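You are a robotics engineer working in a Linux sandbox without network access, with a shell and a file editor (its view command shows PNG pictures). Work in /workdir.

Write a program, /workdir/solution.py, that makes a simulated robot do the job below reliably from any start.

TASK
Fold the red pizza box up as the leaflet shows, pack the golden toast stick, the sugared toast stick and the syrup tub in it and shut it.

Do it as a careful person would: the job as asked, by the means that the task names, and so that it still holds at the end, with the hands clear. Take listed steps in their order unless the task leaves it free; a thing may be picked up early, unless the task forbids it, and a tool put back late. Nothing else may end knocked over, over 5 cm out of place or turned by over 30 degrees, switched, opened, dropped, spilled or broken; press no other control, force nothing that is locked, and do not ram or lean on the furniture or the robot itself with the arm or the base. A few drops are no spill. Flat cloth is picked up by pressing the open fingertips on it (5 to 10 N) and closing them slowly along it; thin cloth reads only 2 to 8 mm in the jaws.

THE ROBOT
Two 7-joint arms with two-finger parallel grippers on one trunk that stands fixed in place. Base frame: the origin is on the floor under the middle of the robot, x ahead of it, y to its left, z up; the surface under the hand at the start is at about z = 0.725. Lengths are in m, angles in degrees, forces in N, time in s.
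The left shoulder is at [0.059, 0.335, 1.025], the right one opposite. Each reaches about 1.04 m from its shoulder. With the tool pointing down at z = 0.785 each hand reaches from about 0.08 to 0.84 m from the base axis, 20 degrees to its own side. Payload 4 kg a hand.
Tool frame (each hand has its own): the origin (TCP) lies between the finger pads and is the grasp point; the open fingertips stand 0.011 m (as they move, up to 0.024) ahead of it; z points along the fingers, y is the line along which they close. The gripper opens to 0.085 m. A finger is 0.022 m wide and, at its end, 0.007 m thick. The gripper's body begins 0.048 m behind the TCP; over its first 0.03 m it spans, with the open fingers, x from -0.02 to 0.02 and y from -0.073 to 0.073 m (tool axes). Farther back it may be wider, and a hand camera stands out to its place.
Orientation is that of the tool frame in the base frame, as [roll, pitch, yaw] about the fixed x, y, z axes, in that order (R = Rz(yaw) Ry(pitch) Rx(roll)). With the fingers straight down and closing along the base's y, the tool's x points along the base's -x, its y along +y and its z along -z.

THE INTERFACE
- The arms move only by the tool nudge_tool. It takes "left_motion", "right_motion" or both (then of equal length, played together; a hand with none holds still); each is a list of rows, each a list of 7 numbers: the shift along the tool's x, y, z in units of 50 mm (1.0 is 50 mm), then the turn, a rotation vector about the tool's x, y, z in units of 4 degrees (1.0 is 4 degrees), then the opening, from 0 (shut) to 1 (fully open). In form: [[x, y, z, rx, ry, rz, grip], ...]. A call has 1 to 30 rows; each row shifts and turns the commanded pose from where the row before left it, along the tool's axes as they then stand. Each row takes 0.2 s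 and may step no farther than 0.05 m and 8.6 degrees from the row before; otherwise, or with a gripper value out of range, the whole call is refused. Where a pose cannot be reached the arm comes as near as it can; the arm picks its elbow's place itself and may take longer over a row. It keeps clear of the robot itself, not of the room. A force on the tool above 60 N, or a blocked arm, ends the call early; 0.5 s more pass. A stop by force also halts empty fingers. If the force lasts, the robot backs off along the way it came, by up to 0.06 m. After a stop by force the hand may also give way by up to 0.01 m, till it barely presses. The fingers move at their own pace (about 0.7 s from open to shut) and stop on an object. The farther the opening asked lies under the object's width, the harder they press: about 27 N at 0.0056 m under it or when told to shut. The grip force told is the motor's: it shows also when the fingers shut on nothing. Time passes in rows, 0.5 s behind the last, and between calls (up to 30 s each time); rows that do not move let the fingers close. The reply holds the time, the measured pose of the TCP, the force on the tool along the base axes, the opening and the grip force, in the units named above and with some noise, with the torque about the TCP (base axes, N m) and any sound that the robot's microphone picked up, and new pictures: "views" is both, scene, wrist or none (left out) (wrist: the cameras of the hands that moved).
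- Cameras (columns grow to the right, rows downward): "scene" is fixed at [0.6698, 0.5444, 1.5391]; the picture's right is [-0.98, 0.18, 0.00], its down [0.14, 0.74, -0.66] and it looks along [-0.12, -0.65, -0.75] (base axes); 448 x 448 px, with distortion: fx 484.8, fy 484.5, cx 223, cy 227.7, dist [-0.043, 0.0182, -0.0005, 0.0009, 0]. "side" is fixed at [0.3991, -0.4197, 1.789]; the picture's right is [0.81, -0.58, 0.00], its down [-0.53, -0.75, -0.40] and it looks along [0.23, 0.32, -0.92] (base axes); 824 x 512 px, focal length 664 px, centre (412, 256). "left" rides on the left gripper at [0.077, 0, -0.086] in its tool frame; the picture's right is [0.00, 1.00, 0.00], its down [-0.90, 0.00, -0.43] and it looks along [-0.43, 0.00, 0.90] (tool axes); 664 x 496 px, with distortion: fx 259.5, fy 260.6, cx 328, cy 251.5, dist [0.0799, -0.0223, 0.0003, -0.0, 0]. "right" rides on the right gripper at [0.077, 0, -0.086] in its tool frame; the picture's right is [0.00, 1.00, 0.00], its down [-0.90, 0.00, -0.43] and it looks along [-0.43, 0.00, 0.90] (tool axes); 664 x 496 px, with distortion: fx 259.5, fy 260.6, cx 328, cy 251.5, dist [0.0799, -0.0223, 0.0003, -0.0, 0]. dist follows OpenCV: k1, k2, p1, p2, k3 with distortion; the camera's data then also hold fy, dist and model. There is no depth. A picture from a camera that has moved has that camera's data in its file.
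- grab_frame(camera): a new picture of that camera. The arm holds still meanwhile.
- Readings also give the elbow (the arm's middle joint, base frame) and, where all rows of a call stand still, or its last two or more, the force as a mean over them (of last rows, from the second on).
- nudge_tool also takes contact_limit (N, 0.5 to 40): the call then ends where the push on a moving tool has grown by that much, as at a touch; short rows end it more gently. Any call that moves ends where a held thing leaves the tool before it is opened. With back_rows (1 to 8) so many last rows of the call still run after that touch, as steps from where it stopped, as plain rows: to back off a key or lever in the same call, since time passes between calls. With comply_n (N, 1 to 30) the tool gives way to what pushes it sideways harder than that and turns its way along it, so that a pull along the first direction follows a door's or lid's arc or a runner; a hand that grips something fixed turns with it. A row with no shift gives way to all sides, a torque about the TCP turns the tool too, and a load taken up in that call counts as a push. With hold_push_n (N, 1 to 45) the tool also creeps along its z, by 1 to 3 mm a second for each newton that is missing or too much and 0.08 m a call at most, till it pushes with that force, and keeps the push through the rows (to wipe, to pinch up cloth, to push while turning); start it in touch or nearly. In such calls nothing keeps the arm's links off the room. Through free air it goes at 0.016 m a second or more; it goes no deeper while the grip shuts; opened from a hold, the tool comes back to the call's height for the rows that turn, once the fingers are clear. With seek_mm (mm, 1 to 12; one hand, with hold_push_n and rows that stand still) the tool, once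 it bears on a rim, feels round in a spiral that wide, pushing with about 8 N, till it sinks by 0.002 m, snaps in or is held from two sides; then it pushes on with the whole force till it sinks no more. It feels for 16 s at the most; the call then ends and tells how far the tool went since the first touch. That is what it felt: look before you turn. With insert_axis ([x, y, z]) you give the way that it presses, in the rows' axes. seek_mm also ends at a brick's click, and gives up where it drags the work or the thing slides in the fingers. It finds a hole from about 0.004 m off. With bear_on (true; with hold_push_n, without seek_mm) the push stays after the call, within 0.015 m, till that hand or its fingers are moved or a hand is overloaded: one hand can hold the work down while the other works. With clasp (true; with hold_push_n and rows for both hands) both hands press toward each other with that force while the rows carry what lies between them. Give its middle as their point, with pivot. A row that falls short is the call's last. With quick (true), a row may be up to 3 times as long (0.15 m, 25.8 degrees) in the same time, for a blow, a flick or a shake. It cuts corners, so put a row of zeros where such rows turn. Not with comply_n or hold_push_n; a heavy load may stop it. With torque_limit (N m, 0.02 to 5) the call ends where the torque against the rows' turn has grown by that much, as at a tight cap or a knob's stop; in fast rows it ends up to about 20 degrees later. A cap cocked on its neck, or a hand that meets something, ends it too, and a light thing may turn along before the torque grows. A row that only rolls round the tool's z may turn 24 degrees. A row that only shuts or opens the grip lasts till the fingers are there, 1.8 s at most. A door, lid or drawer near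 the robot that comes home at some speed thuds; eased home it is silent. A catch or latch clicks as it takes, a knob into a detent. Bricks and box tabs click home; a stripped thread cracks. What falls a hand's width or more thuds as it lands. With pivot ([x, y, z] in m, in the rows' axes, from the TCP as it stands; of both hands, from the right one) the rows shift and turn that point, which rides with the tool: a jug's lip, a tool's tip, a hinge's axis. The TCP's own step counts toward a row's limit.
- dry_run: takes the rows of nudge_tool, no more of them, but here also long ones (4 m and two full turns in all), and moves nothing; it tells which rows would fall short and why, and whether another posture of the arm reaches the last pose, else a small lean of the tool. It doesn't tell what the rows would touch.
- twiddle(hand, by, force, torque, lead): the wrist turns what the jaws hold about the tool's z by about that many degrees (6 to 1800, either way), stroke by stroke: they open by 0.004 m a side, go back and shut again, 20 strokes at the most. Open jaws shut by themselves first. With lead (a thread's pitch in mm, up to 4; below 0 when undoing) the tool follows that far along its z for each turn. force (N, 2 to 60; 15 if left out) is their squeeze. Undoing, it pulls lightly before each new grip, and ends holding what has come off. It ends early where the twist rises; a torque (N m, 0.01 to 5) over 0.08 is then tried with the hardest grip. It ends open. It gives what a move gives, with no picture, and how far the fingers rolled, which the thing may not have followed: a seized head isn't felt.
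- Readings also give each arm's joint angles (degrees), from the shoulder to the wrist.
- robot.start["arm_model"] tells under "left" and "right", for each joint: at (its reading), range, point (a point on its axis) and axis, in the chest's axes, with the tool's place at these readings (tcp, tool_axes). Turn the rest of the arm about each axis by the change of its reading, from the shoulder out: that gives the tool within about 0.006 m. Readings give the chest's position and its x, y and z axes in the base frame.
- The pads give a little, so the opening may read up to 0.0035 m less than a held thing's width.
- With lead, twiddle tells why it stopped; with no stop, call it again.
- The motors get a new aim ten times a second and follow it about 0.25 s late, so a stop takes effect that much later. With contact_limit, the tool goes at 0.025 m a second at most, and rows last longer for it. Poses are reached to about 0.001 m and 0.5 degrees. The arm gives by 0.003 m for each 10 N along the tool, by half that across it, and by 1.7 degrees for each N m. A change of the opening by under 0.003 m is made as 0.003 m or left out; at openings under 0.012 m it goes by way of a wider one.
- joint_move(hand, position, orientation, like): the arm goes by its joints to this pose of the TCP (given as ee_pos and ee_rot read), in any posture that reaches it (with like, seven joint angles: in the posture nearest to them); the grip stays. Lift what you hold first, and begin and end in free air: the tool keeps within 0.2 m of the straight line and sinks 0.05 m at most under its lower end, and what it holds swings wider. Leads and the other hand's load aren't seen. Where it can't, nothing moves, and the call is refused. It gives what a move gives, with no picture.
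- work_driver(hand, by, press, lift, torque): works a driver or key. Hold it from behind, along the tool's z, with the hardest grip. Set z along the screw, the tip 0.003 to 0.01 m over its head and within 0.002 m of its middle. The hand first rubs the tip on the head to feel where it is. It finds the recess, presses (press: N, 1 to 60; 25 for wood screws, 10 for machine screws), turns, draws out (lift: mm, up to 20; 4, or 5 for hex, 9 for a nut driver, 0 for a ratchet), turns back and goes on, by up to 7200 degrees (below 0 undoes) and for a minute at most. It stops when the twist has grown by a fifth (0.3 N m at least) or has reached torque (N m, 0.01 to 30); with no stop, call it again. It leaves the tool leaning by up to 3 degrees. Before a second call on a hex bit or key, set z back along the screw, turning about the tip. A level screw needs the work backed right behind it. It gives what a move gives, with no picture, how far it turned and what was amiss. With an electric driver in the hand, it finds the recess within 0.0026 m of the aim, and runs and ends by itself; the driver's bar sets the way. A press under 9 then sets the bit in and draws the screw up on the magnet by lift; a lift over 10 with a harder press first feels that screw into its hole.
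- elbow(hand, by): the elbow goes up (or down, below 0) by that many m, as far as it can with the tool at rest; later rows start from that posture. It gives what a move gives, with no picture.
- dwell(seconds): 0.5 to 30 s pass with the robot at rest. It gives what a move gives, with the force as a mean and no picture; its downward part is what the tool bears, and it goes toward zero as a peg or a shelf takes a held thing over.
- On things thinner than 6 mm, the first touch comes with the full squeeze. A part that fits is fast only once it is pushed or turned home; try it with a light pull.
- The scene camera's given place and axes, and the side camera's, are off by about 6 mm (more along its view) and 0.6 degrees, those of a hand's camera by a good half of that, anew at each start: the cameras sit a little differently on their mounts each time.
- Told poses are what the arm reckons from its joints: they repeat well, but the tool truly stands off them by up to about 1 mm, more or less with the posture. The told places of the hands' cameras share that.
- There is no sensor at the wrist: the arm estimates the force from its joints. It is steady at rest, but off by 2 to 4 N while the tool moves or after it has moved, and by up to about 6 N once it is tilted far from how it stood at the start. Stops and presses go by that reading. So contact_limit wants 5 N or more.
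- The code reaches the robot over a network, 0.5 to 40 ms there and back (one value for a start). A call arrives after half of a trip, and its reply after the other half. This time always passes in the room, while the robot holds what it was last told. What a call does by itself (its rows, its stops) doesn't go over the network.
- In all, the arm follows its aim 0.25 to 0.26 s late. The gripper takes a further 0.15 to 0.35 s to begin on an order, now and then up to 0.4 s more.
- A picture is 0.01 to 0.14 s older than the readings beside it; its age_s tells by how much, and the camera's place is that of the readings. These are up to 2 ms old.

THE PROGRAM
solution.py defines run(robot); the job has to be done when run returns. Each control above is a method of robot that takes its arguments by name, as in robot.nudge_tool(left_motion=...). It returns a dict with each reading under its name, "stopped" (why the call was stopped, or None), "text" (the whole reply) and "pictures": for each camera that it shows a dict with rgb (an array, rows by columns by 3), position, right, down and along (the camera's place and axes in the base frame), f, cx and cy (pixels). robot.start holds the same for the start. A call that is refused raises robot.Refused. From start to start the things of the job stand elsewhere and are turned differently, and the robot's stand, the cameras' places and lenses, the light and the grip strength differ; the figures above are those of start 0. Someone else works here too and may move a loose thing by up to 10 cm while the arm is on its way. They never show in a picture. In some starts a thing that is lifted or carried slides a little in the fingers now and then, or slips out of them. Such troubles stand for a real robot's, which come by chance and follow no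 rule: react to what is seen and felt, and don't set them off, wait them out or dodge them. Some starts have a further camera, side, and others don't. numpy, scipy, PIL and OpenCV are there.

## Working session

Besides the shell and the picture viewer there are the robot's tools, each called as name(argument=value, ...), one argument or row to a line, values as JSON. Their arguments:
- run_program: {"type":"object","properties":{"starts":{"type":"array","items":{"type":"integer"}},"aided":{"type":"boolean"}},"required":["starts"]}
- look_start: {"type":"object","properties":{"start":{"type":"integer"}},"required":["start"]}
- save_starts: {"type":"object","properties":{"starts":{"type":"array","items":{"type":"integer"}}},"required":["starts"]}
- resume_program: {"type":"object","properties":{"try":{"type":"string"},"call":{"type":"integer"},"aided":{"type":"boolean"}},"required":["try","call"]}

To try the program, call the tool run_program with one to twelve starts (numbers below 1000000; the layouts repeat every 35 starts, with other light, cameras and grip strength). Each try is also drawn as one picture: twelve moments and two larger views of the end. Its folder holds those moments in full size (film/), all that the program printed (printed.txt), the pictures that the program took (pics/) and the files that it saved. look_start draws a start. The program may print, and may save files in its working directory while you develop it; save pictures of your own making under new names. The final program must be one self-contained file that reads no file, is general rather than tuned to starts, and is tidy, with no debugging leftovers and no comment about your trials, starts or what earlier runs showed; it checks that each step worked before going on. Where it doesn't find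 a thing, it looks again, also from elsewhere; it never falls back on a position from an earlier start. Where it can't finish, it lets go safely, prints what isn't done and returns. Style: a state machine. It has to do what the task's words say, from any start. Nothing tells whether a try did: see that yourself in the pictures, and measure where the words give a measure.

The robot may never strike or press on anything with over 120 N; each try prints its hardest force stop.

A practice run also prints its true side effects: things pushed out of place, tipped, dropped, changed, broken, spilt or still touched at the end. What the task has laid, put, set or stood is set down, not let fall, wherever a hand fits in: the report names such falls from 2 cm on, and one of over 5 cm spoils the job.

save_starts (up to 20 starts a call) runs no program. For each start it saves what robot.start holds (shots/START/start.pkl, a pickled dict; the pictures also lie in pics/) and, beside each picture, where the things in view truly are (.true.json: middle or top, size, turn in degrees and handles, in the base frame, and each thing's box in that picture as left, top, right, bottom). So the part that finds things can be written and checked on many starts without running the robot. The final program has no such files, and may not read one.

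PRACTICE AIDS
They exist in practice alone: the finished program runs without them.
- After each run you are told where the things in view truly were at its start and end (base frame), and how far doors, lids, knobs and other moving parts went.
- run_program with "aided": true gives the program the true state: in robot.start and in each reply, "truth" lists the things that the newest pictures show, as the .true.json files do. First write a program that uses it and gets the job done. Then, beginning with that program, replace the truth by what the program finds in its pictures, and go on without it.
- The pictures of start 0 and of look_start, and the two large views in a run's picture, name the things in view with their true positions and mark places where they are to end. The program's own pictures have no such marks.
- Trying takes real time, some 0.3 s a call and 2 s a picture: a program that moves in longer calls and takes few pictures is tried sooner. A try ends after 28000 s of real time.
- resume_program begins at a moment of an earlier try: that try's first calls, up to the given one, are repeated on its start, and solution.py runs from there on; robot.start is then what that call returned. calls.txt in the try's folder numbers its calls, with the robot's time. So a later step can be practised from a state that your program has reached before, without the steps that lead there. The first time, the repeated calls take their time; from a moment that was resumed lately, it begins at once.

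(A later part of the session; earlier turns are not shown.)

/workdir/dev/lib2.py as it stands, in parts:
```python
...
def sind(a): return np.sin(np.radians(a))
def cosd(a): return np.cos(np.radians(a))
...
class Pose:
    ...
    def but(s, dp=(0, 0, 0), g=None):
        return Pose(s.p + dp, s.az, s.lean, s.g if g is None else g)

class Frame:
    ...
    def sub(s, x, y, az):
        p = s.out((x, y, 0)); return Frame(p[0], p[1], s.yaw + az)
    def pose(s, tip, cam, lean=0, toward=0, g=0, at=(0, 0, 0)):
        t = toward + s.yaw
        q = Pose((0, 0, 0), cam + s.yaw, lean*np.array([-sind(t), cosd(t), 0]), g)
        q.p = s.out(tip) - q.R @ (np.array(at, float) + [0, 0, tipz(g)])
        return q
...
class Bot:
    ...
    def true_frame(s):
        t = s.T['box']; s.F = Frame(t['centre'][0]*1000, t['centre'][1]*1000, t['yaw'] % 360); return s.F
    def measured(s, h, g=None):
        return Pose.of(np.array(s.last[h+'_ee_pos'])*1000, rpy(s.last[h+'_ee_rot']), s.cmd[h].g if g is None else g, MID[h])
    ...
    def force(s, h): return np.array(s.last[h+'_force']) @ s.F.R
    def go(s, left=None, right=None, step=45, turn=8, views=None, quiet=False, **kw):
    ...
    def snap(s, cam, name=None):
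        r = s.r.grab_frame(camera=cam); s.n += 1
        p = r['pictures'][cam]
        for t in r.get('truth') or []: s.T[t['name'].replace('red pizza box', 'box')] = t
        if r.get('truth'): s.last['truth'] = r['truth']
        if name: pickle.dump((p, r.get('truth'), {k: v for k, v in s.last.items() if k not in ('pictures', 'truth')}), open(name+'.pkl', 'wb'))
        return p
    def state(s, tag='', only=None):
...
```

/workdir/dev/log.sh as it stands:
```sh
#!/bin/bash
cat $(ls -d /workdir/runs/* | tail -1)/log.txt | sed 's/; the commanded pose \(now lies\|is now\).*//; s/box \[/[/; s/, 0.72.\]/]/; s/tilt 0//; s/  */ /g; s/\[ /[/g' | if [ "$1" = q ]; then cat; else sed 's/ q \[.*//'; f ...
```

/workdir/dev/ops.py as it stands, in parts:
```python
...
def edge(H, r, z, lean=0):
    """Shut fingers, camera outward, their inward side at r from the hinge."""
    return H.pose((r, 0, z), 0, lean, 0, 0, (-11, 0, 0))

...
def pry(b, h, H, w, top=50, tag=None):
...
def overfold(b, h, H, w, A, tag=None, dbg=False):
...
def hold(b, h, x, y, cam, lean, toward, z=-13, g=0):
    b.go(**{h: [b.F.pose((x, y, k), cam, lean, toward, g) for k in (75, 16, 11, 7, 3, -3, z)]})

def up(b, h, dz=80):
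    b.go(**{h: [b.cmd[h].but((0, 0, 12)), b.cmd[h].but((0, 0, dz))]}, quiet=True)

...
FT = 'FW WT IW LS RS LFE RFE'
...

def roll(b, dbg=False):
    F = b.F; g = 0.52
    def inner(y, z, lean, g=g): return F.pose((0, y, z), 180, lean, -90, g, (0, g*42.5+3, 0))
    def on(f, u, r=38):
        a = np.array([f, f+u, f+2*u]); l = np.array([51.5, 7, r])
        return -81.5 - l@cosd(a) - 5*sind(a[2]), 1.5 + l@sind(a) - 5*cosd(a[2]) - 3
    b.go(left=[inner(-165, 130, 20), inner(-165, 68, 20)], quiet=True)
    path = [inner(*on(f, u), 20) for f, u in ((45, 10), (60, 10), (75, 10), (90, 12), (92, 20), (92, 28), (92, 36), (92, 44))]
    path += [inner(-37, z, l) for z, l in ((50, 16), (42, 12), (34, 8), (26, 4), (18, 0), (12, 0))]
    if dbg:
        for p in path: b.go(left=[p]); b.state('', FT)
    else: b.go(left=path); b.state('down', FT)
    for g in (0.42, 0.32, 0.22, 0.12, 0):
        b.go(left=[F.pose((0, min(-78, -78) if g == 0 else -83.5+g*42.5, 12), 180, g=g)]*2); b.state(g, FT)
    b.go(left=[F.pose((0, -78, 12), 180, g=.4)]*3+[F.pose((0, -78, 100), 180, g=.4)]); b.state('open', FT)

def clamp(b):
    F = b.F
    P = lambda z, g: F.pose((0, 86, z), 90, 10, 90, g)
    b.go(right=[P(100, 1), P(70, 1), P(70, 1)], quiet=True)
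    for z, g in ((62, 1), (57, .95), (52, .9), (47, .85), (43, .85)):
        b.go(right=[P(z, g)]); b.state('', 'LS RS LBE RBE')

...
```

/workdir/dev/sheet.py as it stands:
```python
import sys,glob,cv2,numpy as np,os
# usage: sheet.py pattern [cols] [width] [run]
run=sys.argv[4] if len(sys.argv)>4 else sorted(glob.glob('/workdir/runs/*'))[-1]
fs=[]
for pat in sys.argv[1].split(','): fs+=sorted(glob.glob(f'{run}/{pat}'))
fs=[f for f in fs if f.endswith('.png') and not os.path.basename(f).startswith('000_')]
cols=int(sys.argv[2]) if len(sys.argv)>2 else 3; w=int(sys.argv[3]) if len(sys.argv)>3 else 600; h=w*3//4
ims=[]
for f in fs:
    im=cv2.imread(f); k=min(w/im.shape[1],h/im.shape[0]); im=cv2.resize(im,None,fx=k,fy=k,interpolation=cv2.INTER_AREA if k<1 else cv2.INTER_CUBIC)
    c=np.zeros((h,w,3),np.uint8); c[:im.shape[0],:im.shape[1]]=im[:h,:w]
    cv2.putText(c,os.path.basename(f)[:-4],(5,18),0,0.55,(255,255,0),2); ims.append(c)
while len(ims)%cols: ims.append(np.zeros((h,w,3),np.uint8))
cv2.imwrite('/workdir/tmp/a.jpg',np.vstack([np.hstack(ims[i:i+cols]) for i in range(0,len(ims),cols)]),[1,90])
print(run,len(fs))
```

```bash
cd /workdir; dev/log.sh | tail -n +11
```

```text
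 sprung [0.563, -0.152] -178.0 LS=19 LFE=0 LBE=0
[12] r tip [-60.9 5.8 26.1] err [-5.9 0.7 5.5] 0.9 F [-7.6 3.2 10.9] w 0.0
 152 [0.563, -0.152] -178.0 LS=139 LBE=-6 LFE=-7
[13] r tip [-59.6 5.8 24.7] err [-4.6 0.8 4.1] 0.8 F [-6.9 2.6 9.7] w 0.0
 waited [0.563, -0.152] -178.0 LS=142 LBE=-16 LFE=-16
 released [0.563, -0.152] -178.0 LS=82 LBE=-3 LFE=-3
[17] r tip [-79.9 16. 23.3] err [0. 0.9 -1.7] 0.3 F [-0.3 -0.6 1.2] w 2.7
 gripped [0.567, -0.151] -178.0 LS=90
[18] r tip [-25.4 45.5 23.4] err [0.2 1.5 -1.6] 0.2 F [-0.9 0.5 0.1] w 2.7
 carried [0.514, -0.18] -180.0 LS=90
[19] r tip [-25.2 44.4 88.7] err [0.3 0.5 -1.3] 0.1 F [-1.4 0.5 1. ] w 51.2
 let go [0.514, -0.18] -180.0 LS=82
[23] l tip [-45.2 -7.5 7.5] err [-0.2 2.2 20.4] 0.7 F [4.4 -4.4 26.7] w 0.0
[25] l tip [-45.5 -7.3 7.6] err [-9.7 2.3 20.4] 1.7 F [-7.9 -0.2 21.6] w 0.0
[25] r tip [137.3 5. -0.1] err [10.3 -0.1 0.9] 1.4 F [16.7 -1.1 11.6] w 0.0
 shift 0.8 r 38.2
[26] r tip [124.2 7.5 27.5] err [10.6 2.2 -1.7] 1.7 F [18. 3.5 6.9] w 0.0
 pried [0.521, -0.182] -179.0 RS=32 RBE=0 RFE=0
 shift -4.9
 sprung [0.521, -0.182] -179.0 RS=10 RBE=0 RFE=0
[29] r tip [57.4 5.3 24.8] err [2.6 0.1 4.2] 0.5 F [7. 1.1 12.6] w 0.0
 152 [0.524, -0.182] -179.0 RS=140 RBE=-9 RFE=-9
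[30] r tip [56.4 5.2 23.4] err [1.7 0.1 2.8] 0.3 F [4.2 0.3 9.9] w 0.0
 waited [0.524, -0.182] -179.0 RS=143 RBE=-19 RFE=-19
 released [0.524, -0.182] -179.0 RS=83 RBE=-6 RFE=-6
[34] l tip [1.7 -28.9 7.5] err [1.6 1. 11.4] 0.6 F [3.2 -1.9 15.7] w 0.0
[36] r tip [48.2 46.5 12.8] err [-0. 0. -1.2] 0.3 F [-2.8 1.5 0.2] w 0.0
 ear [0.525, -0.181] -178.0 RBE=160 RS=80 LS=80 RFE=-6 LFE=-3 LBE=-3
 released [0.525, -0.181] -178.0 RBE=92 RS=79 LS=80 RFE=-6 LFE=-3
[39] r tip [-48. 47. 12.6] err [0.4 0.5 -1.4] 0.2 F [0.8 1.4 0. ] w 0.0
 ear [0.525, -0.181] -178.0 LBE=150 LS=80 RS=79 RBE=92 RFE=-6 LFE=-3
 released [0.525, -0.182] -178.0 LBE=85 RS=79 LS=80 RFE=-6 LFE=-3 RBE=92
[44] r tip [0.2 30.5 5.8] err [0.3 0.4 9.9] 0.5 F [5.3 2.6 25.8] w 0.0
[46] l tip [50.2 -46.5 15.8] err [1.8 -0. 1.8] 0.1 F [-0.6 -1.3 -0.3] w 0.0
 ear [0.525, -0.181] -178.0 RFE=157 RS=79 RBE=92 LBE=85 LS=80 LFE=-3
 released [0.525, -0.181] -178.0 RBE=92 LBE=85 RFE=89 LS=80 RS=78 LFE=-3
[49] l tip [86.5 -60.1 35.8] err [4.4 -0.1 0.8] 0.4 F [5. -0.7 2.3] w 0.0
 nudge [0.526, -0.181] -178.0 RS=92 LS=80
 [0.526, -0.181] -178.0 RS=83 LS=80 RFE=89 LFE=-3
[52] l tip [-47.3 -46.3 15.6] err [1.1 0.2 1.6] 0.2 F [-0.9 -0.6 -0.6] w 0.0
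 ear [0.526, -0.181] -178.0 LFE=150 LS=76 RBE=92 LBE=85 RS=83 RFE=89
 released [0.526, -0.181] -178.0 RBE=92 LBE=85 LFE=87 RS=83 LS=76 RFE=89
[55] l tip [-87. -62. 37.4] err [-4.7 -1.9 2.4] 0.8 F [-10.1 -0.8 1. ] w 0.0
 nudge [0.525, -0.18] -177.0 LS=92 RS=83
 [0.525, -0.18] -177.0 LS=82 RS=83 LFE=87 RFE=89
 [0.525, -0.18] -177.0 RBE=92 LBE=85 BW=0 LS=82 RS=83 LFE=87 RFE=89 FW=0 WT=-0 L=-0 IW=-0
[60] r tip [-0.3 30.9 5.8] err [-0.2 0.8 15.9] 0.4 F [8.7 4.2 38. ] w 0.0
[62] l tip [0.7 -200. 0.3] err [0.6 -12.5 1.3] 1.2 F [0.6 -18. 7.1] w 0.0
[62] r tip [-0.6 30.8 5.7] err [-0.5 4.3 15.8] 0.7 F [9.4 9. 38.2] w 0.0
 shift 3.0 r 36.0
[63] l tip [-0.9 -180. 38.6] err [-0.9 -10.8 7.4] 0.7 F [2.3 -16.6 15.1] w 0.0
 pried [0.526, -0.181] -177.0 IW=48 WT=6 LS=82 RS=83 FW=-0 LFE=87 RFE=89
 shift -1.2
 sprung [0.526, -0.181] -177.0 IW=22 LS=82 WT=1 RS=83 FW=0 RFE=89 LFE=87
[66] l tip [1.4 -69.3 87.2] err [1.5 -0.2 2.6] 0.1 F [-1. -2.3 2.5] w 0.0
 up [0.526, -0.181] -177.0 IW=46 WT=12 FW=82 LS=82 RS=83 RFE=89 LFE=88
 released [0.526, -0.181] -177.0 LS=82 RS=83 IW=22 RFE=89 WT=1 LFE=87 FW=38
ROLL
[69] l tip [0.8 -167. 67.2] err [0.8 -1. 2.7] 0.3 F [-1.4 -1.8 2.8] w 44.4
 [0.526, -0.181] -177.0 IW=36 WT=6 LS=82 RS=83 FW=37 LFE=87 RFE=89
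[70] l tip [1.6 -145.5 79.2] err [1.5 -0.8 1.5] 0.3 F [-2.1 -0.8 1.3] w 44.4
 [0.526, -0.181] -177.0 IW=35 WT=6 LS=82 RS=83 FW=50 RFE=89 LFE=87
[71] l tip [1.4 -122. 85.7] err [1.3 -1.3 0.8] 0.3 F [-0. -2.3 1.6] w 44.0
 [0.526, -0.181] -177.0 IW=33 WT=6 LS=82 RS=83 FW=66 RFE=89 LFE=87
[72] l tip [1.6 -93.5 86.1] err [1.5 -0.8 1.1] 0.3 F [-0.5 -1.5 1.4] w 44.0
 [0.526, -0.181] -177.0 IW=33 WT=6 FW=83 LS=82 RS=83 RFE=89 LFE=88
[73] l tip [1.3 -79.4 81.9] err [1.3 -0.4 2.4] 0.2 F [-1. -0.8 1.8] w 44.4
 [0.526, -0.181] -177.0 IW=35 WT=7 FW=90 RFE=90 LS=82 RS=83 LFE=90
[74] l tip [1.3 -71. 73.3] err [1.2 -0.8 1.4] 0.3 F [-2.7 -2. 2.2] w 44.0
 [0.526, -0.181] -177.0 IW=45 WT=12 FW=91 RFE=92 LFE=91 LS=82 RS=83
[75] l tip [1.2 -64.8 64.4] err [1.1 -1. 2.2] 0.3 F [-2.4 -1.6 3.4] w 44.4
 [0.526, -0.181] -177.0 IW=53 WT=16 FW=91 RFE=97 LFE=96 LS=82 RS=83
[76] l tip [1.2 -61.2 54. ] err [1.1 -1. 2.7] 0.3 F [-1.2 -3. 4.1] w 44.8
 [0.526, -0.181] -177.0 IW=65 WT=20 FW=92 RFE=102 LFE=100 LS=82 RS=83
[77] l tip [1.3 -61. 45.4] err [1.2 0. 2.3] 0.4 F [-1.8 -2.8 4. ] w 44.4
 [0.526, -0.181] -177.0 WT=20 IW=79 FW=92 RFE=101 LFE=99 LS=82 RS=83
[78] l tip [1.1 -61.2 42.2] err [1.2 0.2 5.4] 0.3 F [0.2 -2.4 7.6] w 44.8
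 [0.527, -0.181] -177.0 WT=18 IW=87 FW=91 RFE=99 LFE=97 LS=82 RS=83
[79] l tip [0.8 -60.6 39.6] err [1. 1.1 9. ] 0.7 F [2.2 -3.6 11.9] w 47.2
 [0.527, -0.181] -177.0 IW=96 WT=14 FW=91 RFE=97 LFE=96 LS=82 RS=83
 !! ['stopped in row 1 (left hand): the held thing left the tool
[81] l tip [1.1 -61.5 26. ] err [1. 0.4 1.7] 0.4 F [0.7 -0.6 3. ] w 45.6
 [0.527, -0.181] -177.0 IW=108 WT=15 FW=89 RFE=89 LFE=89 LS=83 RS=83
[82] l tip [-0.7 -62. 19.2] err [-0.7 -0.1 1.2] 0.4 F [-0.5 -0.5 2.6] w 45.2
 [0.527, -0.181] -177.0 IW=108 FW=88 WT=13 RFE=89 LFE=89 LS=83 RS=83
[83] l tip [-0.5 -62.1 13.5] err [-0.5 -0.2 1.5] 0.4 F [-1. -1. 3.8] w 45.2
 [0.527, -0.181] -177.0 IW=108 FW=88 WT=13 RFE=89 LFE=89 LS=84 RS=84
[84] l tip [-0.4 -62.5 12.3] err [-0.3 3.1 0.3] 0.4 F [-4.5 6. 1.8] w 44.8
 0.42 [0.527, -0.181] -177.0 IW=113 FW=88 WT=8 RFE=89 LFE=89 LS=84 RS=84
[85] l tip [-0.2 -64.5 11.5] err [-0.1 5.2 -0.5] 0.6 F [-5.2 9.5 0.8] w 44.8
 0.32 [0.527, -0.179] -176.0 IW=113 FW=88 WT=8 RFE=89 LFE=89 LS=84 RS=84
[86] l tip [0.2 -66.7 10.9] err [0.4 7.2 -1.1] 0.8 F [-5.4 12.2 -2.5] w 44.8
 0.22 [0.527, -0.176] -176.0 IW=114 FW=88 WT=8 RFE=89 LFE=89 LS=84 RS=84
[87] l tip [0.7 -70.2 10.6] err [0.9 7.9 -1.4] 0.9 F [-6.5 14.2 -4.1] w 44.4
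 0.12 [0.526, -0.173] -176.0 IW=115 FW=88 WT=7 RFE=89 LFE=89 LS=84 RS=84
[88] l tip [0.7 -70.6 10.8] err [0.9 7.2 -1.2] 0.9 F [-6.4 12.8 -2.4] w 44.4
 0 [0.526, -0.173] -176.0 IW=115 FW=88 WT=7 RFE=89 LFE=89 LS=84 RS=84
 !! ['stopped in row 5 (right hand): the force on the tool passed its limit at 60 N (the readings are from after the stop)
[89] l tip [-1. -77.2 100.3] err [0. 0. 0.] 0.0 F [-2.1 -0.8 0.5] w 34.0
 open [0.525, -0.168] -176.0 IW=68 LS=82 RS=83 WT=4 LFE=86 FW=50 RFE=86
 [0.525, -0.168] -176.0 LBE=85 RBE=91 BW=1 IW=68 LS=82 RS=83 WT=4 LFE=86 FW=50 RFE=86 L=-1
```

```bash
cd /workdir; sed -n 68,76p runs/029_start26/calls.txt | cut -c1-200; python - <<'EOF'
s=open('dev/ops.py').read()
a=s.index("def roll("); e=s.index("def clamp(")
s=s[:a]+'''def roll(b, dbg=False):
    F = b.F; g = 0.5
    def inner(y, z, lean, g=g): return F.pose((0, y, z), 180, lean, -90, g, (0, g*42.5, 0))
    def on(f, u, r=36):
        a = np.array([f, f+u/4, f+u]); l = np.array([51.5, 7, r])
        return -81.5 - l@cosd(a) - 1.5*sind(a[2]), 1.5 + l@sind(a) - 1.5*cosd(a[2])
    b.go(left=[inner(-175, 130, 20), inner(-175, 70, 20)], quiet=True)
    path = [inner(*on(f, u), 20) for f, u in ((45, 35), (60, 35), (75, 35), (90, 40), (92, 55), (92, 70), (92, 85))]
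    b.go(left=path); b.state('over', FT)
    for y, z, lean in ((-47, 49, 18), (-52, 39, 14), (-58, 30, 9), (-65, 24, 4), (-71, 20, 0)):
        w = (y + 84)/cosd(lean)
        b.go(left=[inner(y, z, lean, w/85)]*2); b.state('', FT)
    P = lambda z, g: F.pose((0, -78, z), 180, g=g)
    b.go(left=[P(20, 0)]*2); b.state('pinched', FT)
    for z in (17, 14, 11):
        b.go(left=[P(z, 0)]); b.state(z, FT)
    b.go(left=[P(14, .4)]*3+[P(100, .4)]); b.state('open', FT)

'''+s[e:]
open('dev/ops.py','w').write(s)
EOF
cat > dev/e8.py <<'EOF'
def main(robot):
    b = Bot(robot); F = b.true_frame(); b.state()
    b.go(right=[b.cmd['right'].but((0,0,-10))], step=4)
    roll(b, True)
    b.snap('left'); b.state()
    up(b, 'right', 100)
EOF
cat dev/lib2.py dev/ops.py dev/e8.py > solution.py
```

```text
68 157.9 s nudge_tool
69 160.2 s nudge_tool
70 161.5 s nudge_tool
71 162.6 s nudge_tool
72 165.9 s nudge_tool
73 167.6 s nudge_tool
74 171.1 s nudge_tool
75 171.8 s nudge_tool
76 172.5 s nudge_tool
```

```bash
cd /workdir; sed -i 's/but((0,0,-10))/but((0,0,6))/' dev/e8.py; cat dev/lib2.py dev/ops.py dev/e8.py > solution.py
```

```text
(no output)
```

resume_program(
  try="runs/029_start26",
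  call=73,
  aided=true,
)

```text
start 26: the program ran to its end; ended at 188 s after 15 calls; force stops 0; side effects: none; picture: runs/030_start26/film.png
truly, at the start (base frame, m): red pizza box middle [0.563, -0.149, 0.726], turned -177.0 degrees; golden toast stick middle [0.529, 0.118, 0.743], turned -84.0 degrees; red pizza box inside top [0.563, -0.151, 0.728], turned -177.0 degrees; sugared toast stick middle [0.589, 0.12, 0.743], turned -93.0 degrees; syrup tub middle [0.654, 0.122, 0.747], turned -88.0 degrees; purple straw middle [0.62, 0.3, 0.8], turned 0.0 degrees; yellow straw middle [0.67, 0.3, 0.8], turned 0.0 degrees; red pizza box back wall middle [0.567, -0.257, 0.726], turned to -0.0 degrees (shut 90.0, open 0.0); red pizza box left back ear middle [0.669, -0.252, 0.726], turned to 0.0 degrees (shut 90.0, open 0.0); green straw middle [0.72, 0.3, 0.8], turned 0.0 degrees; red pizza box lid middle [0.572, -0.358, 0.726], turned to 0.0 degrees (shut 90.0, open 0.0); red pizza box right back ear middle [0.465, -0.261, 0.726], turned to 0.0 degrees (shut 90.0, open 0.0); purple straw cap middle [0.605, 0.37, 0.735], turned -90.0 degrees; straw holder middle [0.67, 0.3, 0.741], turned 0.0 degrees; red pizza box left lid wing middle [0.664, -0.358, 0.726], turned to 0.0 degrees (shut 90.0, open 0.0); red pizza box left side middle [0.665, -0.145, 0.726], turned to -0.0 degrees (shut 90.0, open 0.0)
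truly, at the end (base frame, m): red pizza box middle [0.526, -0.181, 0.726], turned -177.0 degrees; golden toast stick middle [0.529, 0.118, 0.743], turned -84.0 degrees; red pizza box inside top [0.526, -0.182, 0.728], turned -177.0 degrees; sugared toast stick middle [0.589, 0.12, 0.743], turned -93.0 degrees; syrup tub middle [0.654, 0.122, 0.747], turned -88.0 degrees; red pizza box inner wall middle [0.521, -0.087, 0.786], turned to 70.5 degrees (shut 90.0, open 0.0); red pizza box wall top middle [0.52, -0.066, 0.77], turned to 27.5 degrees (shut 90.0, open 0.0); red pizza box front wall middle [0.521, -0.083, 0.746], turned to 51.0 degrees (shut 90.0, open 0.0); red pizza box right front ear middle [0.471, -0.105, 0.755], turned to 88.4 degrees (shut 90.0, open 0.0); red pizza box left front ear middle [0.572, -0.098, 0.756], turned to 86.7 degrees (shut 90.0, open 0.0); red pizza box right back ear middle [0.479, -0.261, 0.755], turned to 91.5 degrees (shut 90.0, open 0.0); red pizza box left back ear middle [0.582, -0.258, 0.755], turned to 85.0 degrees (shut 90.0, open 0.0); red pizza box right side middle [0.447, -0.185, 0.752], turned to 83.2 degrees (shut 90.0, open 0.0); red pizza box left side middle [0.606, -0.176, 0.752], turned to 82.5 degrees (shut 90.0, open 0.0); red pizza box back wall middle [0.532, -0.288, 0.727], turned to 0.2 degrees (shut 90.0, open 0.0); red pizza box lid middle [0.537, -0.39, 0.727], turned to -0.3 degrees (shut 90.0, open 0.0)
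truly, parts that move: red pizza box back wall turns from 90 (shut) to 0 (open) degrees: -0 at the start, -0 to 0.3 on the way, 0.2 at the end; red pizza box left back ear turns from 90 (shut) to 0 (open) degrees: 0 at the start, -15.9 to 149.6 on the way, 85 at the end; red pizza box lid turns from 90 (shut) to 0 (open) degrees: 0 at the start, -0.3 to 0 on the way, -0.3 at the end; red pizza box right back ear turns from 90 (shut) to 0 (open) degrees: 0 at the start, -19.3 to 160.2 on the way, 91.5 at the end; red pizza box left lid wing turns from 90 (shut) to 0 (open) degrees: 0 at the start, 0 to 0.1 on the way, 0.1 at the end; red pizza box left side turns from 90 (shut) to 0 (open) degrees: -0 at the start, -0 to 141.9 on the way, 82.5 at the end; red pizza box left front ear turns from 90 (shut) to 0 (open) degrees: -0 at the start, -15.9 to 150.7 on the way, 86.7 at the end; red pizza box inner wall turns from 90 (shut) to 0 (open) degrees: 0 at the start, 0 to 123.5 on the way, 70.5 at the end
```

```bash
cd /workdir; dev/log.sh
```

```text
 [0.526, -0.181] -177.0 RBE=92 LBE=85 BW=0 LS=82 RS=83 IW=22 RFE=89 WT=1 LFE=87 FW=38 L=-0
[1] r tip [-0.8 30.3 5.9] err [-0.1 0. -5.9] 0.1 F [3.3 4.4 25.3] w 0.0
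[3] l tip [-0.5 -61.5 56.9] err [-0.5 -0.5 1.4] 0.2 F [-1.6 -2.5 5.3] w 42.8
 over [0.526, -0.181] -177.0 IW=61 WT=19 FW=92 LFE=104 RFE=106 LS=82 RS=83
[4] l tip [-0.5 -64.3 44.3] err [-0.4 1.2 1.3] 0.2 F [-1.8 2.2 4.6] w 39.2
 [0.526, -0.181] -177.0 WT=18 IW=85 FW=91 RFE=92 LFE=92 LS=82 RS=83
[5] l tip [-0.6 -67. 37.5] err [-0.6 1. 2.5] 0.2 F [-2.1 -0.4 6. ] w 34.8
 [0.526, -0.181] -177.0 WT=17 IW=102 FW=89 RFE=90 LFE=90 LS=82 RS=83
[6] l tip [-0.7 -68.5 35. ] err [-0.6 2.4 7. ] 0.3 F [-0.5 -0.7 11.1] w 31.2
 [0.526, -0.181] -177.0 WT=17 IW=111 FW=89 RFE=90 LFE=90 LS=83 RS=83
[7] l tip [-0.8 -70.2 33.1] err [-0.7 4.1 9.7] 0.6 F [0.3 0.3 14.1] w 28.4
 [0.526, -0.181] -177.0 WT=21 IW=115 FW=90 RFE=90 LFE=90 LS=84 RS=84
[8] l tip [-0.8 -71.8 29.9] err [-0.7 5.4 9.9] 0.7 F [1.1 2. 15.5] w 24.4
 [0.526, -0.181] -177.0 WT=29 IW=117 FW=90 RFE=90 LFE=90 LS=85 RS=85
[9] l tip [-0.8 -75.4 25.4] err [-0.7 2.6 5.4] 0.3 F [-0.1 -0.2 10.4] w 17.6
 pinched [0.526, -0.181] -177.0 WT=40 IW=122 FW=90 RFE=90 LFE=90 LS=87 RS=87
[10] l tip [-1.1 -78.2 22.6] err [-1. 0. 5.6] 0.5 F [0.4 -4.6 11.8] w 11.2
 17 [0.527, -0.181] -177.0 WT=52 IW=124 FW=91 RFE=90 LFE=90 LS=87 RS=87
[11] l tip [-1. -79.2 21.9] err [-0.9 -1.1 7.9] 0.4 F [1.7 -6.5 16.1] w 9.2
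 14 [0.527, -0.181] -177.0 WT=57 IW=122 FW=91 RFE=90 LFE=90 LS=88 RS=88
[12] l tip [-0.9 -79.2 21.3] err [-0.8 -1.1 10.3] 0.4 F [2.3 -7.7 19.8] w 9.2
 11 [0.527, -0.181] -177.0 WT=59 IW=120 FW=90 LFE=90 RFE=90 LS=88 RS=88
[13] l tip [-0. -78.3 99.4] err [-0.1 -0.2 -0.6] 0.3 F [-0.6 -1.7 1.2] w 34.4
 open [0.527, -0.181] -177.0 IW=71 WT=28 LS=82 RS=83 FW=51 RFE=88 LFE=87
 [0.527, -0.181] -177.0 IW=71 RBE=92 LBE=85 BW=0 WT=28 LS=82 RS=83 FW=51 RFE=88 LFE=87 L=-0
```

```bash
cd /workdir; python - <<'EOF'
s=open('dev/ops.py').read()
a=s.index("def roll("); e=s.index("def clamp(")
s=s[:a]+'''def roll(b, x=-20):
    F = b.F; g = 0.5
    def inner(y, z, lean, g=g): return F.pose((x, y, z), 180, lean, -90, g, (0, g*42.5, 0))
    def on(f, u, r=36):
        a = np.array([f, f+u/4, f+u]); l = np.array([51.5, 7, r])
        return -81.5 - l@cosd(a) - 1.5*sind(a[2]), 1.5 + l@sind(a) - 1.5*cosd(a[2])
    b.go(left=[inner(-185, 130, 20), inner(-185, 70, 20)], quiet=True)
    path = [inner(*on(f, u), 20) for f, u in ((45, 35), (60, 35), (75, 35), (90, 40), (92, 55), (92, 70), (92, 85))]
    b.go(left=path); b.state('over', FT)
    for y, z, lean in ((-47, 49, 18), (-52, 39, 14), (-58, 31, 9), (-65, 27, 4)):
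        w = (y + 84)/cosd(lean)
        b.go(left=[inner(y, z, lean, w/85)]*2); b.state('', FT)
    P = lambda z, g: F.pose((x, -78, z), 180, g=g)
    b.go(left=[P(22, 0)]*6); b.state('pinched', FT)
    Q = lambda z: F.pose((42, -77, z), 90, 35, 90)
    up(b, 'right', 70)
    b.go(right=[Q(80), Q(66)], step=20)
    for z in (60, 56, 52, 48, 44, 40, 36):
        b.go(right=[Q(z)], step=4); b.state(z, FT)
        if b.force('right')[2] > 40: break
    b.go(left=[P(22, .4)]*4); b.state('open', FT)
    b.go(right=[Q(70), F.pose((42, 30, 120), 90, 20, 90)]); b.state('lifted', FT)
    b.go(left=[P(100, .4)]); b.state('free', FT)

'''+s[e:]
open('dev/ops.py','w').write(s)
EOF
cat > dev/e8.py <<'EOF'
def main(robot):
    b = Bot(robot); F = b.true_frame(); b.state()
    b.go(right=[b.cmd['right'].but((0,0,20))], step=10)
    b.aim['right'] = b.cmd['right'] = b.measured('right')
    hold(b, 'right', 0, 30, 90, 20, 90, -4)
    roll(b)
    b.snap('left'); b.state()
EOF
cat dev/lib2.py dev/ops.py dev/e8.py > solution.py
```

```text
(no output)
```

resume_program(
  try="runs/029_start26",
  call=73,
  aided=true,
)

```text
start 26: the program ran to its end; ended at 198 s after 22 calls; force stops 0; side effects: none; picture: runs/031_start26/film.png
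truly, at the start (base frame, m): red pizza box middle [0.563, -0.149, 0.726], turned -177.0 degrees; golden toast stick middle [0.529, 0.118, 0.743], turned -84.0 degrees; red pizza box inside top [0.563, -0.151, 0.728], turned -177.0 degrees; sugared toast stick middle [0.589, 0.12, 0.743], turned -93.0 degrees; syrup tub middle [0.654, 0.122, 0.747], turned -88.0 degrees; purple straw middle [0.62, 0.3, 0.8], turned 0.0 degrees; yellow straw middle [0.67, 0.3, 0.8], turned 0.0 degrees; red pizza box back wall middle [0.567, -0.257, 0.726], turned to -0.0 degrees (shut 90.0, open 0.0); red pizza box left back ear middle [0.669, -0.252, 0.726], turned to 0.0 degrees (shut 90.0, open 0.0); green straw middle [0.72, 0.3, 0.8], turned 0.0 degrees; red pizza box lid middle [0.572, -0.358, 0.726], turned to 0.0 degrees (shut 90.0, open 0.0); red pizza box right back ear middle [0.465, -0.261, 0.726], turned to 0.0 degrees (shut 90.0, open 0.0); purple straw cap middle [0.605, 0.37, 0.735], turned -90.0 degrees; straw holder middle [0.67, 0.3, 0.741], turned 0.0 degrees; red pizza box left lid wing middle [0.664, -0.358, 0.726], turned to 0.0 degrees (shut 90.0, open 0.0); red pizza box left side middle [0.665, -0.145, 0.726], turned to -0.0 degrees (shut 90.0, open 0.0)
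truly, at the end (base frame, m): red pizza box middle [0.524, -0.174, 0.727], turned -179.0 degrees; golden toast stick middle [0.529, 0.118, 0.743], turned -84.0 degrees; red pizza box inside top [0.524, -0.176, 0.728], turned -179.0 degrees; sugared toast stick middle [0.589, 0.12, 0.743], turned -93.0 degrees; syrup tub middle [0.654, 0.122, 0.747], turned -88.0 degrees; red pizza box wall top middle [0.522, -0.096, 0.778], turned to 80.5 degrees (shut 90.0, open 0.0); red pizza box inner wall middle [0.522, -0.099, 0.753], turned to 98.6 degrees (shut 90.0, open 0.0); red pizza box front wall middle [0.522, -0.092, 0.752], turned to 89.5 degrees (shut 90.0, open 0.0); red pizza box left front ear middle [0.57, -0.095, 0.753], turned to 89.6 degrees (shut 90.0, open 0.0); red pizza box right front ear middle [0.475, -0.096, 0.753], turned to 89.6 degrees (shut 90.0, open 0.0); red pizza box right back ear middle [0.476, -0.252, 0.753], turned to 91.3 degrees (shut 90.0, open 0.0); red pizza box right side middle [0.447, -0.175, 0.752], turned to 88.7 degrees (shut 90.0, open 0.0); red pizza box left side middle [0.601, -0.173, 0.752], turned to 88.7 degrees (shut 90.0, open 0.0); red pizza box left back ear middle [0.574, -0.254, 0.753], turned to 84.9 degrees (shut 90.0, open 0.0); red pizza box back wall middle [0.525, -0.281, 0.727], turned to -0.3 degrees (shut 90.0, open 0.0); red pizza box lid middle [0.527, -0.383, 0.727], turned to 0.3 degrees (shut 90.0, open 0.0)
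truly, parts that move: red pizza box back wall turns from 90 (shut) to 0 (open) degrees: -0 at the start, -2 to 0.3 on the way, -0.3 at the end; red pizza box left back ear turns from 90 (shut) to 0 (open) degrees: 0 at the start, 0 to 85 on the way, 84.9 at the end; red pizza box lid turns from 90 (shut) to 0 (open) degrees: 0 at the start, -0.3 to 0.3 on the way, 0.3 at the end; red pizza box right back ear turns from 90 (shut) to 0 (open) degrees: 0 at the start, 0 to 91.5 on the way, 91.3 at the end; red pizza box left lid wing turns from 90 (shut) to 0 (open) degrees: 0 at the start, 0 to 0 on the way, 0 at the end; red pizza box left side turns from 90 (shut) to 0 (open) degrees: -0 at the start, -0 to 88.8 on the way, 88.7 at the end; red pizza box right side turns from 90 (shut) to 0 (open) degrees: 83.2 at the start, 82.9 to 88.7 on the way, 88.7 at the end; red pizza box inner wall turns from 90 (shut) to 0 (open) degrees: 22.1 at the start, 22.1 to 122.6 on the way, 98.6 at the end
```

```bash
cd /workdir; dev/log.sh
```

```text
 [0.526, -0.181] -177.0 RBE=92 LBE=85 BW=0 LS=82 RS=83 IW=22 RFE=89 WT=1 LFE=87 FW=38 L=-0
[1] r tip [0.6 29.4 7.2] err [1.2 -0.9 -18.6] 0.5 F [-2.1 1.8 0.7] w 0.0
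[2] r tip [0.3 30.1 6. ] err [0.4 0.1 10.1] 0.2 F [3. 2.2 20.2] w 0.0
[4] l tip [-20.4 -61.8 56.6] err [-0.5 -0.7 1.1] 0.1 F [-0.6 -1.9 5.8] w 43.2
 over [0.526, -0.181] -177.0 IW=63 WT=18 FW=91 LFE=98 RFE=100 RS=83 LS=82
[5] l tip [-20.6 -64.9 44. ] err [-0.6 0.7 1. ] 0.1 F [-2.3 1.2 4.4] w 39.6
 [0.526, -0.181] -177.0 WT=17 IW=87 FW=90 LFE=91 RFE=90 RS=83 LS=82
[6] l tip [-20.1 -67.1 36.1] err [-0. 0.9 1.1] 0.1 F [-1.4 -0.8 5.1] w 35.2
 [0.526, -0.181] -177.0 WT=16 IW=105 FW=89 LFE=90 RFE=90 RS=83 LS=82
[7] l tip [-20.3 -68.6 34.1] err [-0.3 2.4 5.2] 0.1 F [0.9 -1.1 11.3] w 31.2
 [0.526, -0.181] -177.0 WT=16 IW=113 FW=90 LFE=90 RFE=90 LS=83 RS=84
[8] l tip [-20.6 -69.7 33.1] err [-0.5 4.6 6.7] 0.6 F [1.5 0.4 12.4] w 28.8
 [0.526, -0.181] -177.0 WT=19 IW=115 FW=90 LFE=90 RFE=90 LS=84 RS=84
[9] l tip [-20.6 -72.4 29.9] err [-0.4 5.4 7.9] 0.7 F [1.3 1.5 14. ] w 24.4
 pinched [0.526, -0.181] -177.0 WT=29 IW=118 FW=90 LFE=90 RFE=90 LS=85 RS=85
[11] r tip [42.6 -76.2 67.2] err [0.8 0.9 1.1] 0.5 F [1.9 1. 2.3] w 0.0
[12] r tip [42.1 -75.7 62.2] err [0.5 1.3 2.1] 0.9 F [1.5 2.6 3.8] w 0.0
 60 [0.527, -0.18] -177.0 WT=58 IW=121 FW=90 LFE=90 RFE=90 RS=88 LS=88
[13] r tip [41.1 -75.4 60.8] err [-0.3 1.5 4.8] 1.5 F [2.9 3.9 9.6] w 0.0
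 56 [0.527, -0.18] -177.0 WT=59 IW=120 FW=90 LFE=90 RFE=90 RS=88 LS=88
[14] r tip [40.5 -74.8 59.5] err [-0.6 2.1 7.5] 2.2 F [5.2 4.4 16.8] w 0.0
 52 [0.527, -0.18] -177.0 WT=60 IW=120 FW=90 LFE=90 RFE=90 RS=88 LS=88
[15] r tip [40.6 -74.1 56.5] err [-0.4 2.6 8.6] 2.7 F [6.5 4.8 18.6] w 0.0
 48 [0.527, -0.18] -177.0 WT=60 IW=119 FW=90 LFE=90 RFE=90 RS=88 LS=88
[16] r tip [39.6 -73.9 55.3] err [-1.2 2.8 11.4] 3.2 F [7.3 4.8 24.4] w 0.0
 44 [0.527, -0.18] -177.0 WT=61 IW=119 FW=90 LFE=90 RFE=90 RS=88 LS=88
[17] r tip [39.6 -74. 55.1] err [-1.2 2.7 15.2] 3.3 F [8.4 5.9 31.2] w 0.0
 40 [0.527, -0.18] -177.0 WT=61 IW=118 FW=90 LFE=90 RFE=90 RS=88 LS=88
[18] r tip [39.5 -74.2 54.6] err [-1.2 2.6 18.7] 3.4 F [10.2 7.6 39.8] w 0.0
 36 [0.527, -0.18] -177.0 WT=64 IW=116 FW=90 LFE=90 RFE=90 RS=88 LS=88
 !! ['heard: click, click']
[19] l tip [-20.6 -87.2 7.4] err [-1. -8. -14.6] 3.3 F [-7.5 -1. -12.2] w 32.4
 open [0.527, -0.178, 0.743] -177.0 tilt 12 IW=99 FW=90 LFE=90 WT=80 RFE=90 RS=89 LS=89
[20] r tip [42. 29.9 120.8] err [0. -0.1 0.8] 0.0 F [-1.4 1.1 1. ] w 0.0
 lifted [0.524, -0.174] -179.0 WT=80 IW=99 FW=90 LFE=90 RFE=90 LS=89 RS=89
[21] l tip [-20.4 -78.6 98.9] err [-0.4 -0.4 -1.1] 0.3 F [-0.8 -2.3 1.2] w 34.4
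 free [0.524, -0.174] -179.0 WT=80 IW=99 FW=90 LFE=90 RFE=90 RS=89 LS=89
 [0.524, -0.174] -179.0 WT=80 IW=99 FW=90 LFE=90 RFE=90 RBE=91 RS=89 LS=89 LBE=85 BW=-0 L=0
```

```bash
cd /workdir; ls runs/031_start26/film; python dev/sheet.py 'film/09*,film/10*,film/11*,pics/*left*' 2 640
```

```text
00_166s.png
01_166s.png
02_176s.png
03_176s.png
04_176s.png
05_187s.png
06_187s.png
07_198s.png
08_198s.png
09_198s.png
10_198s.png
11_198s.png
/workdir/runs/031_start26 4
```

View /workdir/tmp/a.jpg

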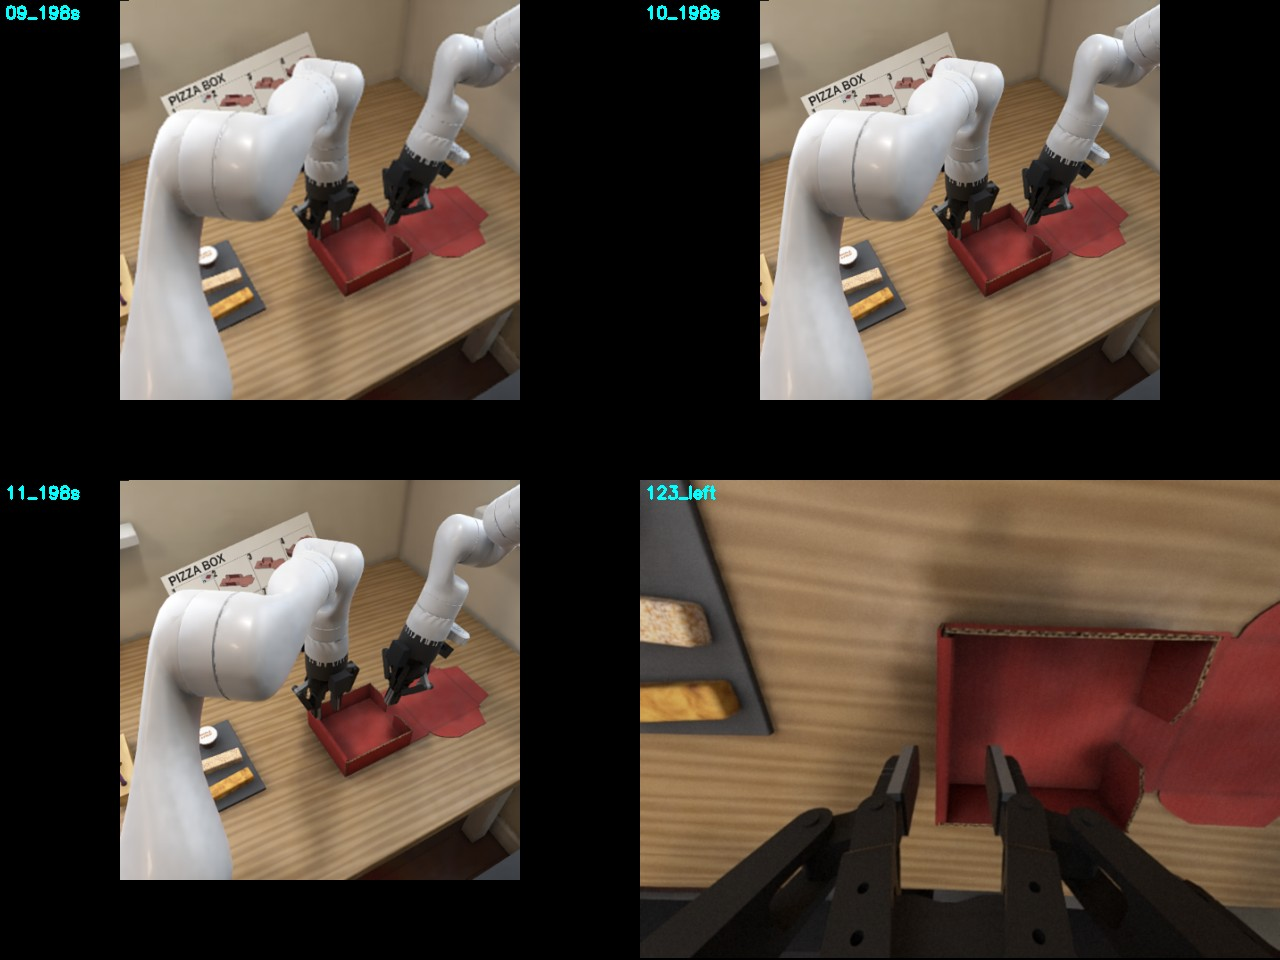

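```bash
cd /workdir; python - <<'EOF'
s=open('dev/ops.py').read()
a=s.index("    for y, z, lean in ((-47, 49, 18)"); e=s.index("def clamp(")
s=s[:a]+'''    for y, z, lean in ((-42, 51, 18), (-45, 41, 15), (-50, 32, 11), (-57, 25, 6), (-65, 20, 2)):
        w = (y + 84)/cosd(lean)
        b.go(left=[inner(y, z, lean, w/85)]*2); b.state('', FT)
    P = lambda z, g: F.pose((x, -78, z), 180, g=g)
    b.go(left=[P(17, 0)]*6); b.state('pinched', FT)
    Q = lambda z: F.pose((50, -77, z), 90, 20, 0)
    up(b, 'right', 70)
    b.go(right=[Q(80), Q(66)], step=20)
    for z in (60, 56, 52, 48, 44, 40, 36):
        b.go(right=[Q(z)], step=4); b.state(z, FT)
        if b.force('right')[2] > 26: break
    b.go(left=[P(17, .17)]*4); b.state('eased', FT)
    b.go(left=[P(17, 0)]*4); b.state('pinched', FT)
    b.go(right=[Q(70), F.pose((70, 30, 120), 90, 20, 90)]); b.state('lifted', FT)
    b.go(left=[P(17, .4)]*3+[P(100, .4)]); b.state('free', FT)

def wing(b, s, A=165):
    F = b.F
    H = F.sub(71.5*s, 225, 90-90*s)
    cam = 90+90*s
    b.go(left=[F.pose((0, 60, 130), cam, 30, -90)], quiet=True)
    b.go(right=[edge(H, 52, 110)], quiet=True)
    hold(b, 'left', -30*s, 205, cam, 30, -90)
    tag = 'LLW RLW L BW LF'
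    H = pry(b, 'right', H, 43.5, tag=tag)
    H = b.true_frame().sub(71.5*s, 225, 90-90*s)
    overfold(b, 'right', H, 43.5, A, tag)
    up(b, 'left')

def flap(b, A=100):
    F = b.F
    H = F.sub(0, 286, 90)
    b.go(left=[F.pose((0, 60, 130), 180, 30, -90)], quiet=True)
    b.go(right=[edge(H, 52, 110)], quiet=True)
    hold(b, 'left', 0, 200, 180, 30, -90)
    tag = 'LLW RLW L BW LF'
    H = pry(b, 'right', H, 42, tag=tag)
    H = b.true_frame().sub(0, 286, 90)
    overfold(b, 'right', H, 42, A, tag)
    up(b, 'left')

'''
s=s.replace("def roll(b, x=-20)","def roll(b, x=-30)")
open('dev/ops.py','w').write(s)
EOF
cat > dev/e8.py <<'EOF'
def main(robot):
    b = Bot(robot); F = b.true_frame(); b.state()
    b.go(right=[b.cmd['right'].but((0,0,20))], step=10)
    b.aim['right'] = b.cmd['right'] = b.measured('right')
    hold(b, 'right', 0, 30, 90, 20, 90, -4)
    roll(b)
    b.true_frame()
    b.go(right=[b.F.pose((0, 230, 150), 90)]); b.snap('right'); b.state()
    wing(b, -1); b.true_frame()
    wing(b, 1); b.true_frame()
    flap(b)
    b.snap('right'); b.state()
EOF
cat dev/lib2.py dev/ops.py dev/e8.py > solution.py
```

```text
(no output)
```

resume_program(
  try="runs/029_start26",
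  call=73,
  aided=true,
)

```text
start 26: the program ran to its end; ended at 215 s after 28 calls; force stops 0; side effects: toast box front is still touched; toast box roll is still touched; toast box inner is still touched; picture: runs/032_start26/film.png
truly, at the start (base frame, m): red pizza box middle [0.563, -0.149, 0.726], turned -177.0 degrees; golden toast stick middle [0.529, 0.118, 0.743], turned -84.0 degrees; red pizza box inside top [0.563, -0.151, 0.728], turned -177.0 degrees; sugared toast stick middle [0.589, 0.12, 0.743], turned -93.0 degrees; syrup tub middle [0.654, 0.122, 0.747], turned -88.0 degrees; purple straw middle [0.62, 0.3, 0.8], turned 0.0 degrees; yellow straw middle [0.67, 0.3, 0.8], turned 0.0 degrees; red pizza box back wall middle [0.567, -0.257, 0.726], turned to -0.0 degrees (shut 90.0, open 0.0); red pizza box left back ear middle [0.669, -0.252, 0.726], turned to 0.0 degrees (shut 90.0, open 0.0); green straw middle [0.72, 0.3, 0.8], turned 0.0 degrees; red pizza box lid middle [0.572, -0.358, 0.726], turned to 0.0 degrees (shut 90.0, open 0.0); red pizza box right back ear middle [0.465, -0.261, 0.726], turned to 0.0 degrees (shut 90.0, open 0.0); purple straw cap middle [0.605, 0.37, 0.735], turned -90.0 degrees; straw holder middle [0.67, 0.3, 0.741], turned 0.0 degrees; red pizza box left lid wing middle [0.664, -0.358, 0.726], turned to 0.0 degrees (shut 90.0, open 0.0); red pizza box left side middle [0.665, -0.145, 0.726], turned to -0.0 degrees (shut 90.0, open 0.0)
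truly, at the end (base frame, m): red pizza box middle [0.533, -0.29, 0.727], turned 4.0 degrees; golden toast stick middle [0.556, 0.108, 0.743], turned -76.0 degrees; red pizza box inside top [0.533, -0.289, 0.728], turned 4.0 degrees; sugared toast stick middle [0.615, 0.119, 0.743], turned -85.0 degrees; syrup tub middle [0.679, 0.131, 0.747], turned -80.0 degrees; red pizza box inner wall middle [0.538, -0.365, 0.756], turned to 119.1 degrees (shut 90.0, open 0.0); red pizza box wall top middle [0.538, -0.368, 0.78], turned to 60.4 degrees (shut 90.0, open 0.0); red pizza box front wall middle [0.539, -0.371, 0.753], turned to 90.5 degrees (shut 90.0, open 0.0); red pizza box right front ear middle [0.586, -0.365, 0.753], turned to 90.0 degrees (shut 90.0, open 0.0); red pizza box left side middle [0.456, -0.295, 0.752], turned to 88.3 degrees (shut 90.0, open 0.0); red pizza box right side middle [0.61, -0.285, 0.752], turned to 88.3 degrees (shut 90.0, open 0.0); red pizza box left back ear middle [0.479, -0.213, 0.753], turned to 84.3 degrees (shut 90.0, open 0.0); red pizza box right back ear middle [0.577, -0.209, 0.753], turned to 90.4 degrees (shut 90.0, open 0.0); red pizza box back wall middle [0.526, -0.183, 0.727], turned to 1.7 degrees (shut 90.0, open 0.0); red pizza box lid middle [0.519, -0.082, 0.727], turned to -1.8 degrees (shut 90.0, open 0.0); red pizza box left lid wing middle [0.428, -0.084, 0.727], turned to 0.1 degrees (shut 90.0, open 0.0)
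truly, parts that move: red pizza box back wall turns from 90 (shut) to 0 (open) degrees: -0 at the start, -1.7 to 14.3 on the way, 1.7 at the end; red pizza box left back ear turns from 90 (shut) to 0 (open) degrees: 0 at the start, 0 to 85 on the way, 84.3 at the end; red pizza box lid turns from 90 (shut) to 0 (open) degrees: 0 at the start, -1.8 to 11.5 on the way, -1.8 at the end; red pizza box right back ear turns from 90 (shut) to 0 (open) degrees: 0 at the start, 0 to 91.5 on the way, 90.4 at the end; red pizza box left lid wing turns from 90 (shut) to 0 (open) degrees: 0 at the start, 0 to 0.1 on the way, 0.1 at the end; red pizza box left side turns from 90 (shut) to 0 (open) degrees: -0 at the start, -0 to 88.3 on the way, 88.3 at the end; red pizza box right side turns from 90 (shut) to 0 (open) degrees: 83.2 at the start, 82.8 to 88.3 on the way, 88.3 at the end; red pizza box inner wall turns from 90 (shut) to 0 (open) degrees: 22.1 at the start, 22.1 to 122.3 on the way, 119.1 at the end
```

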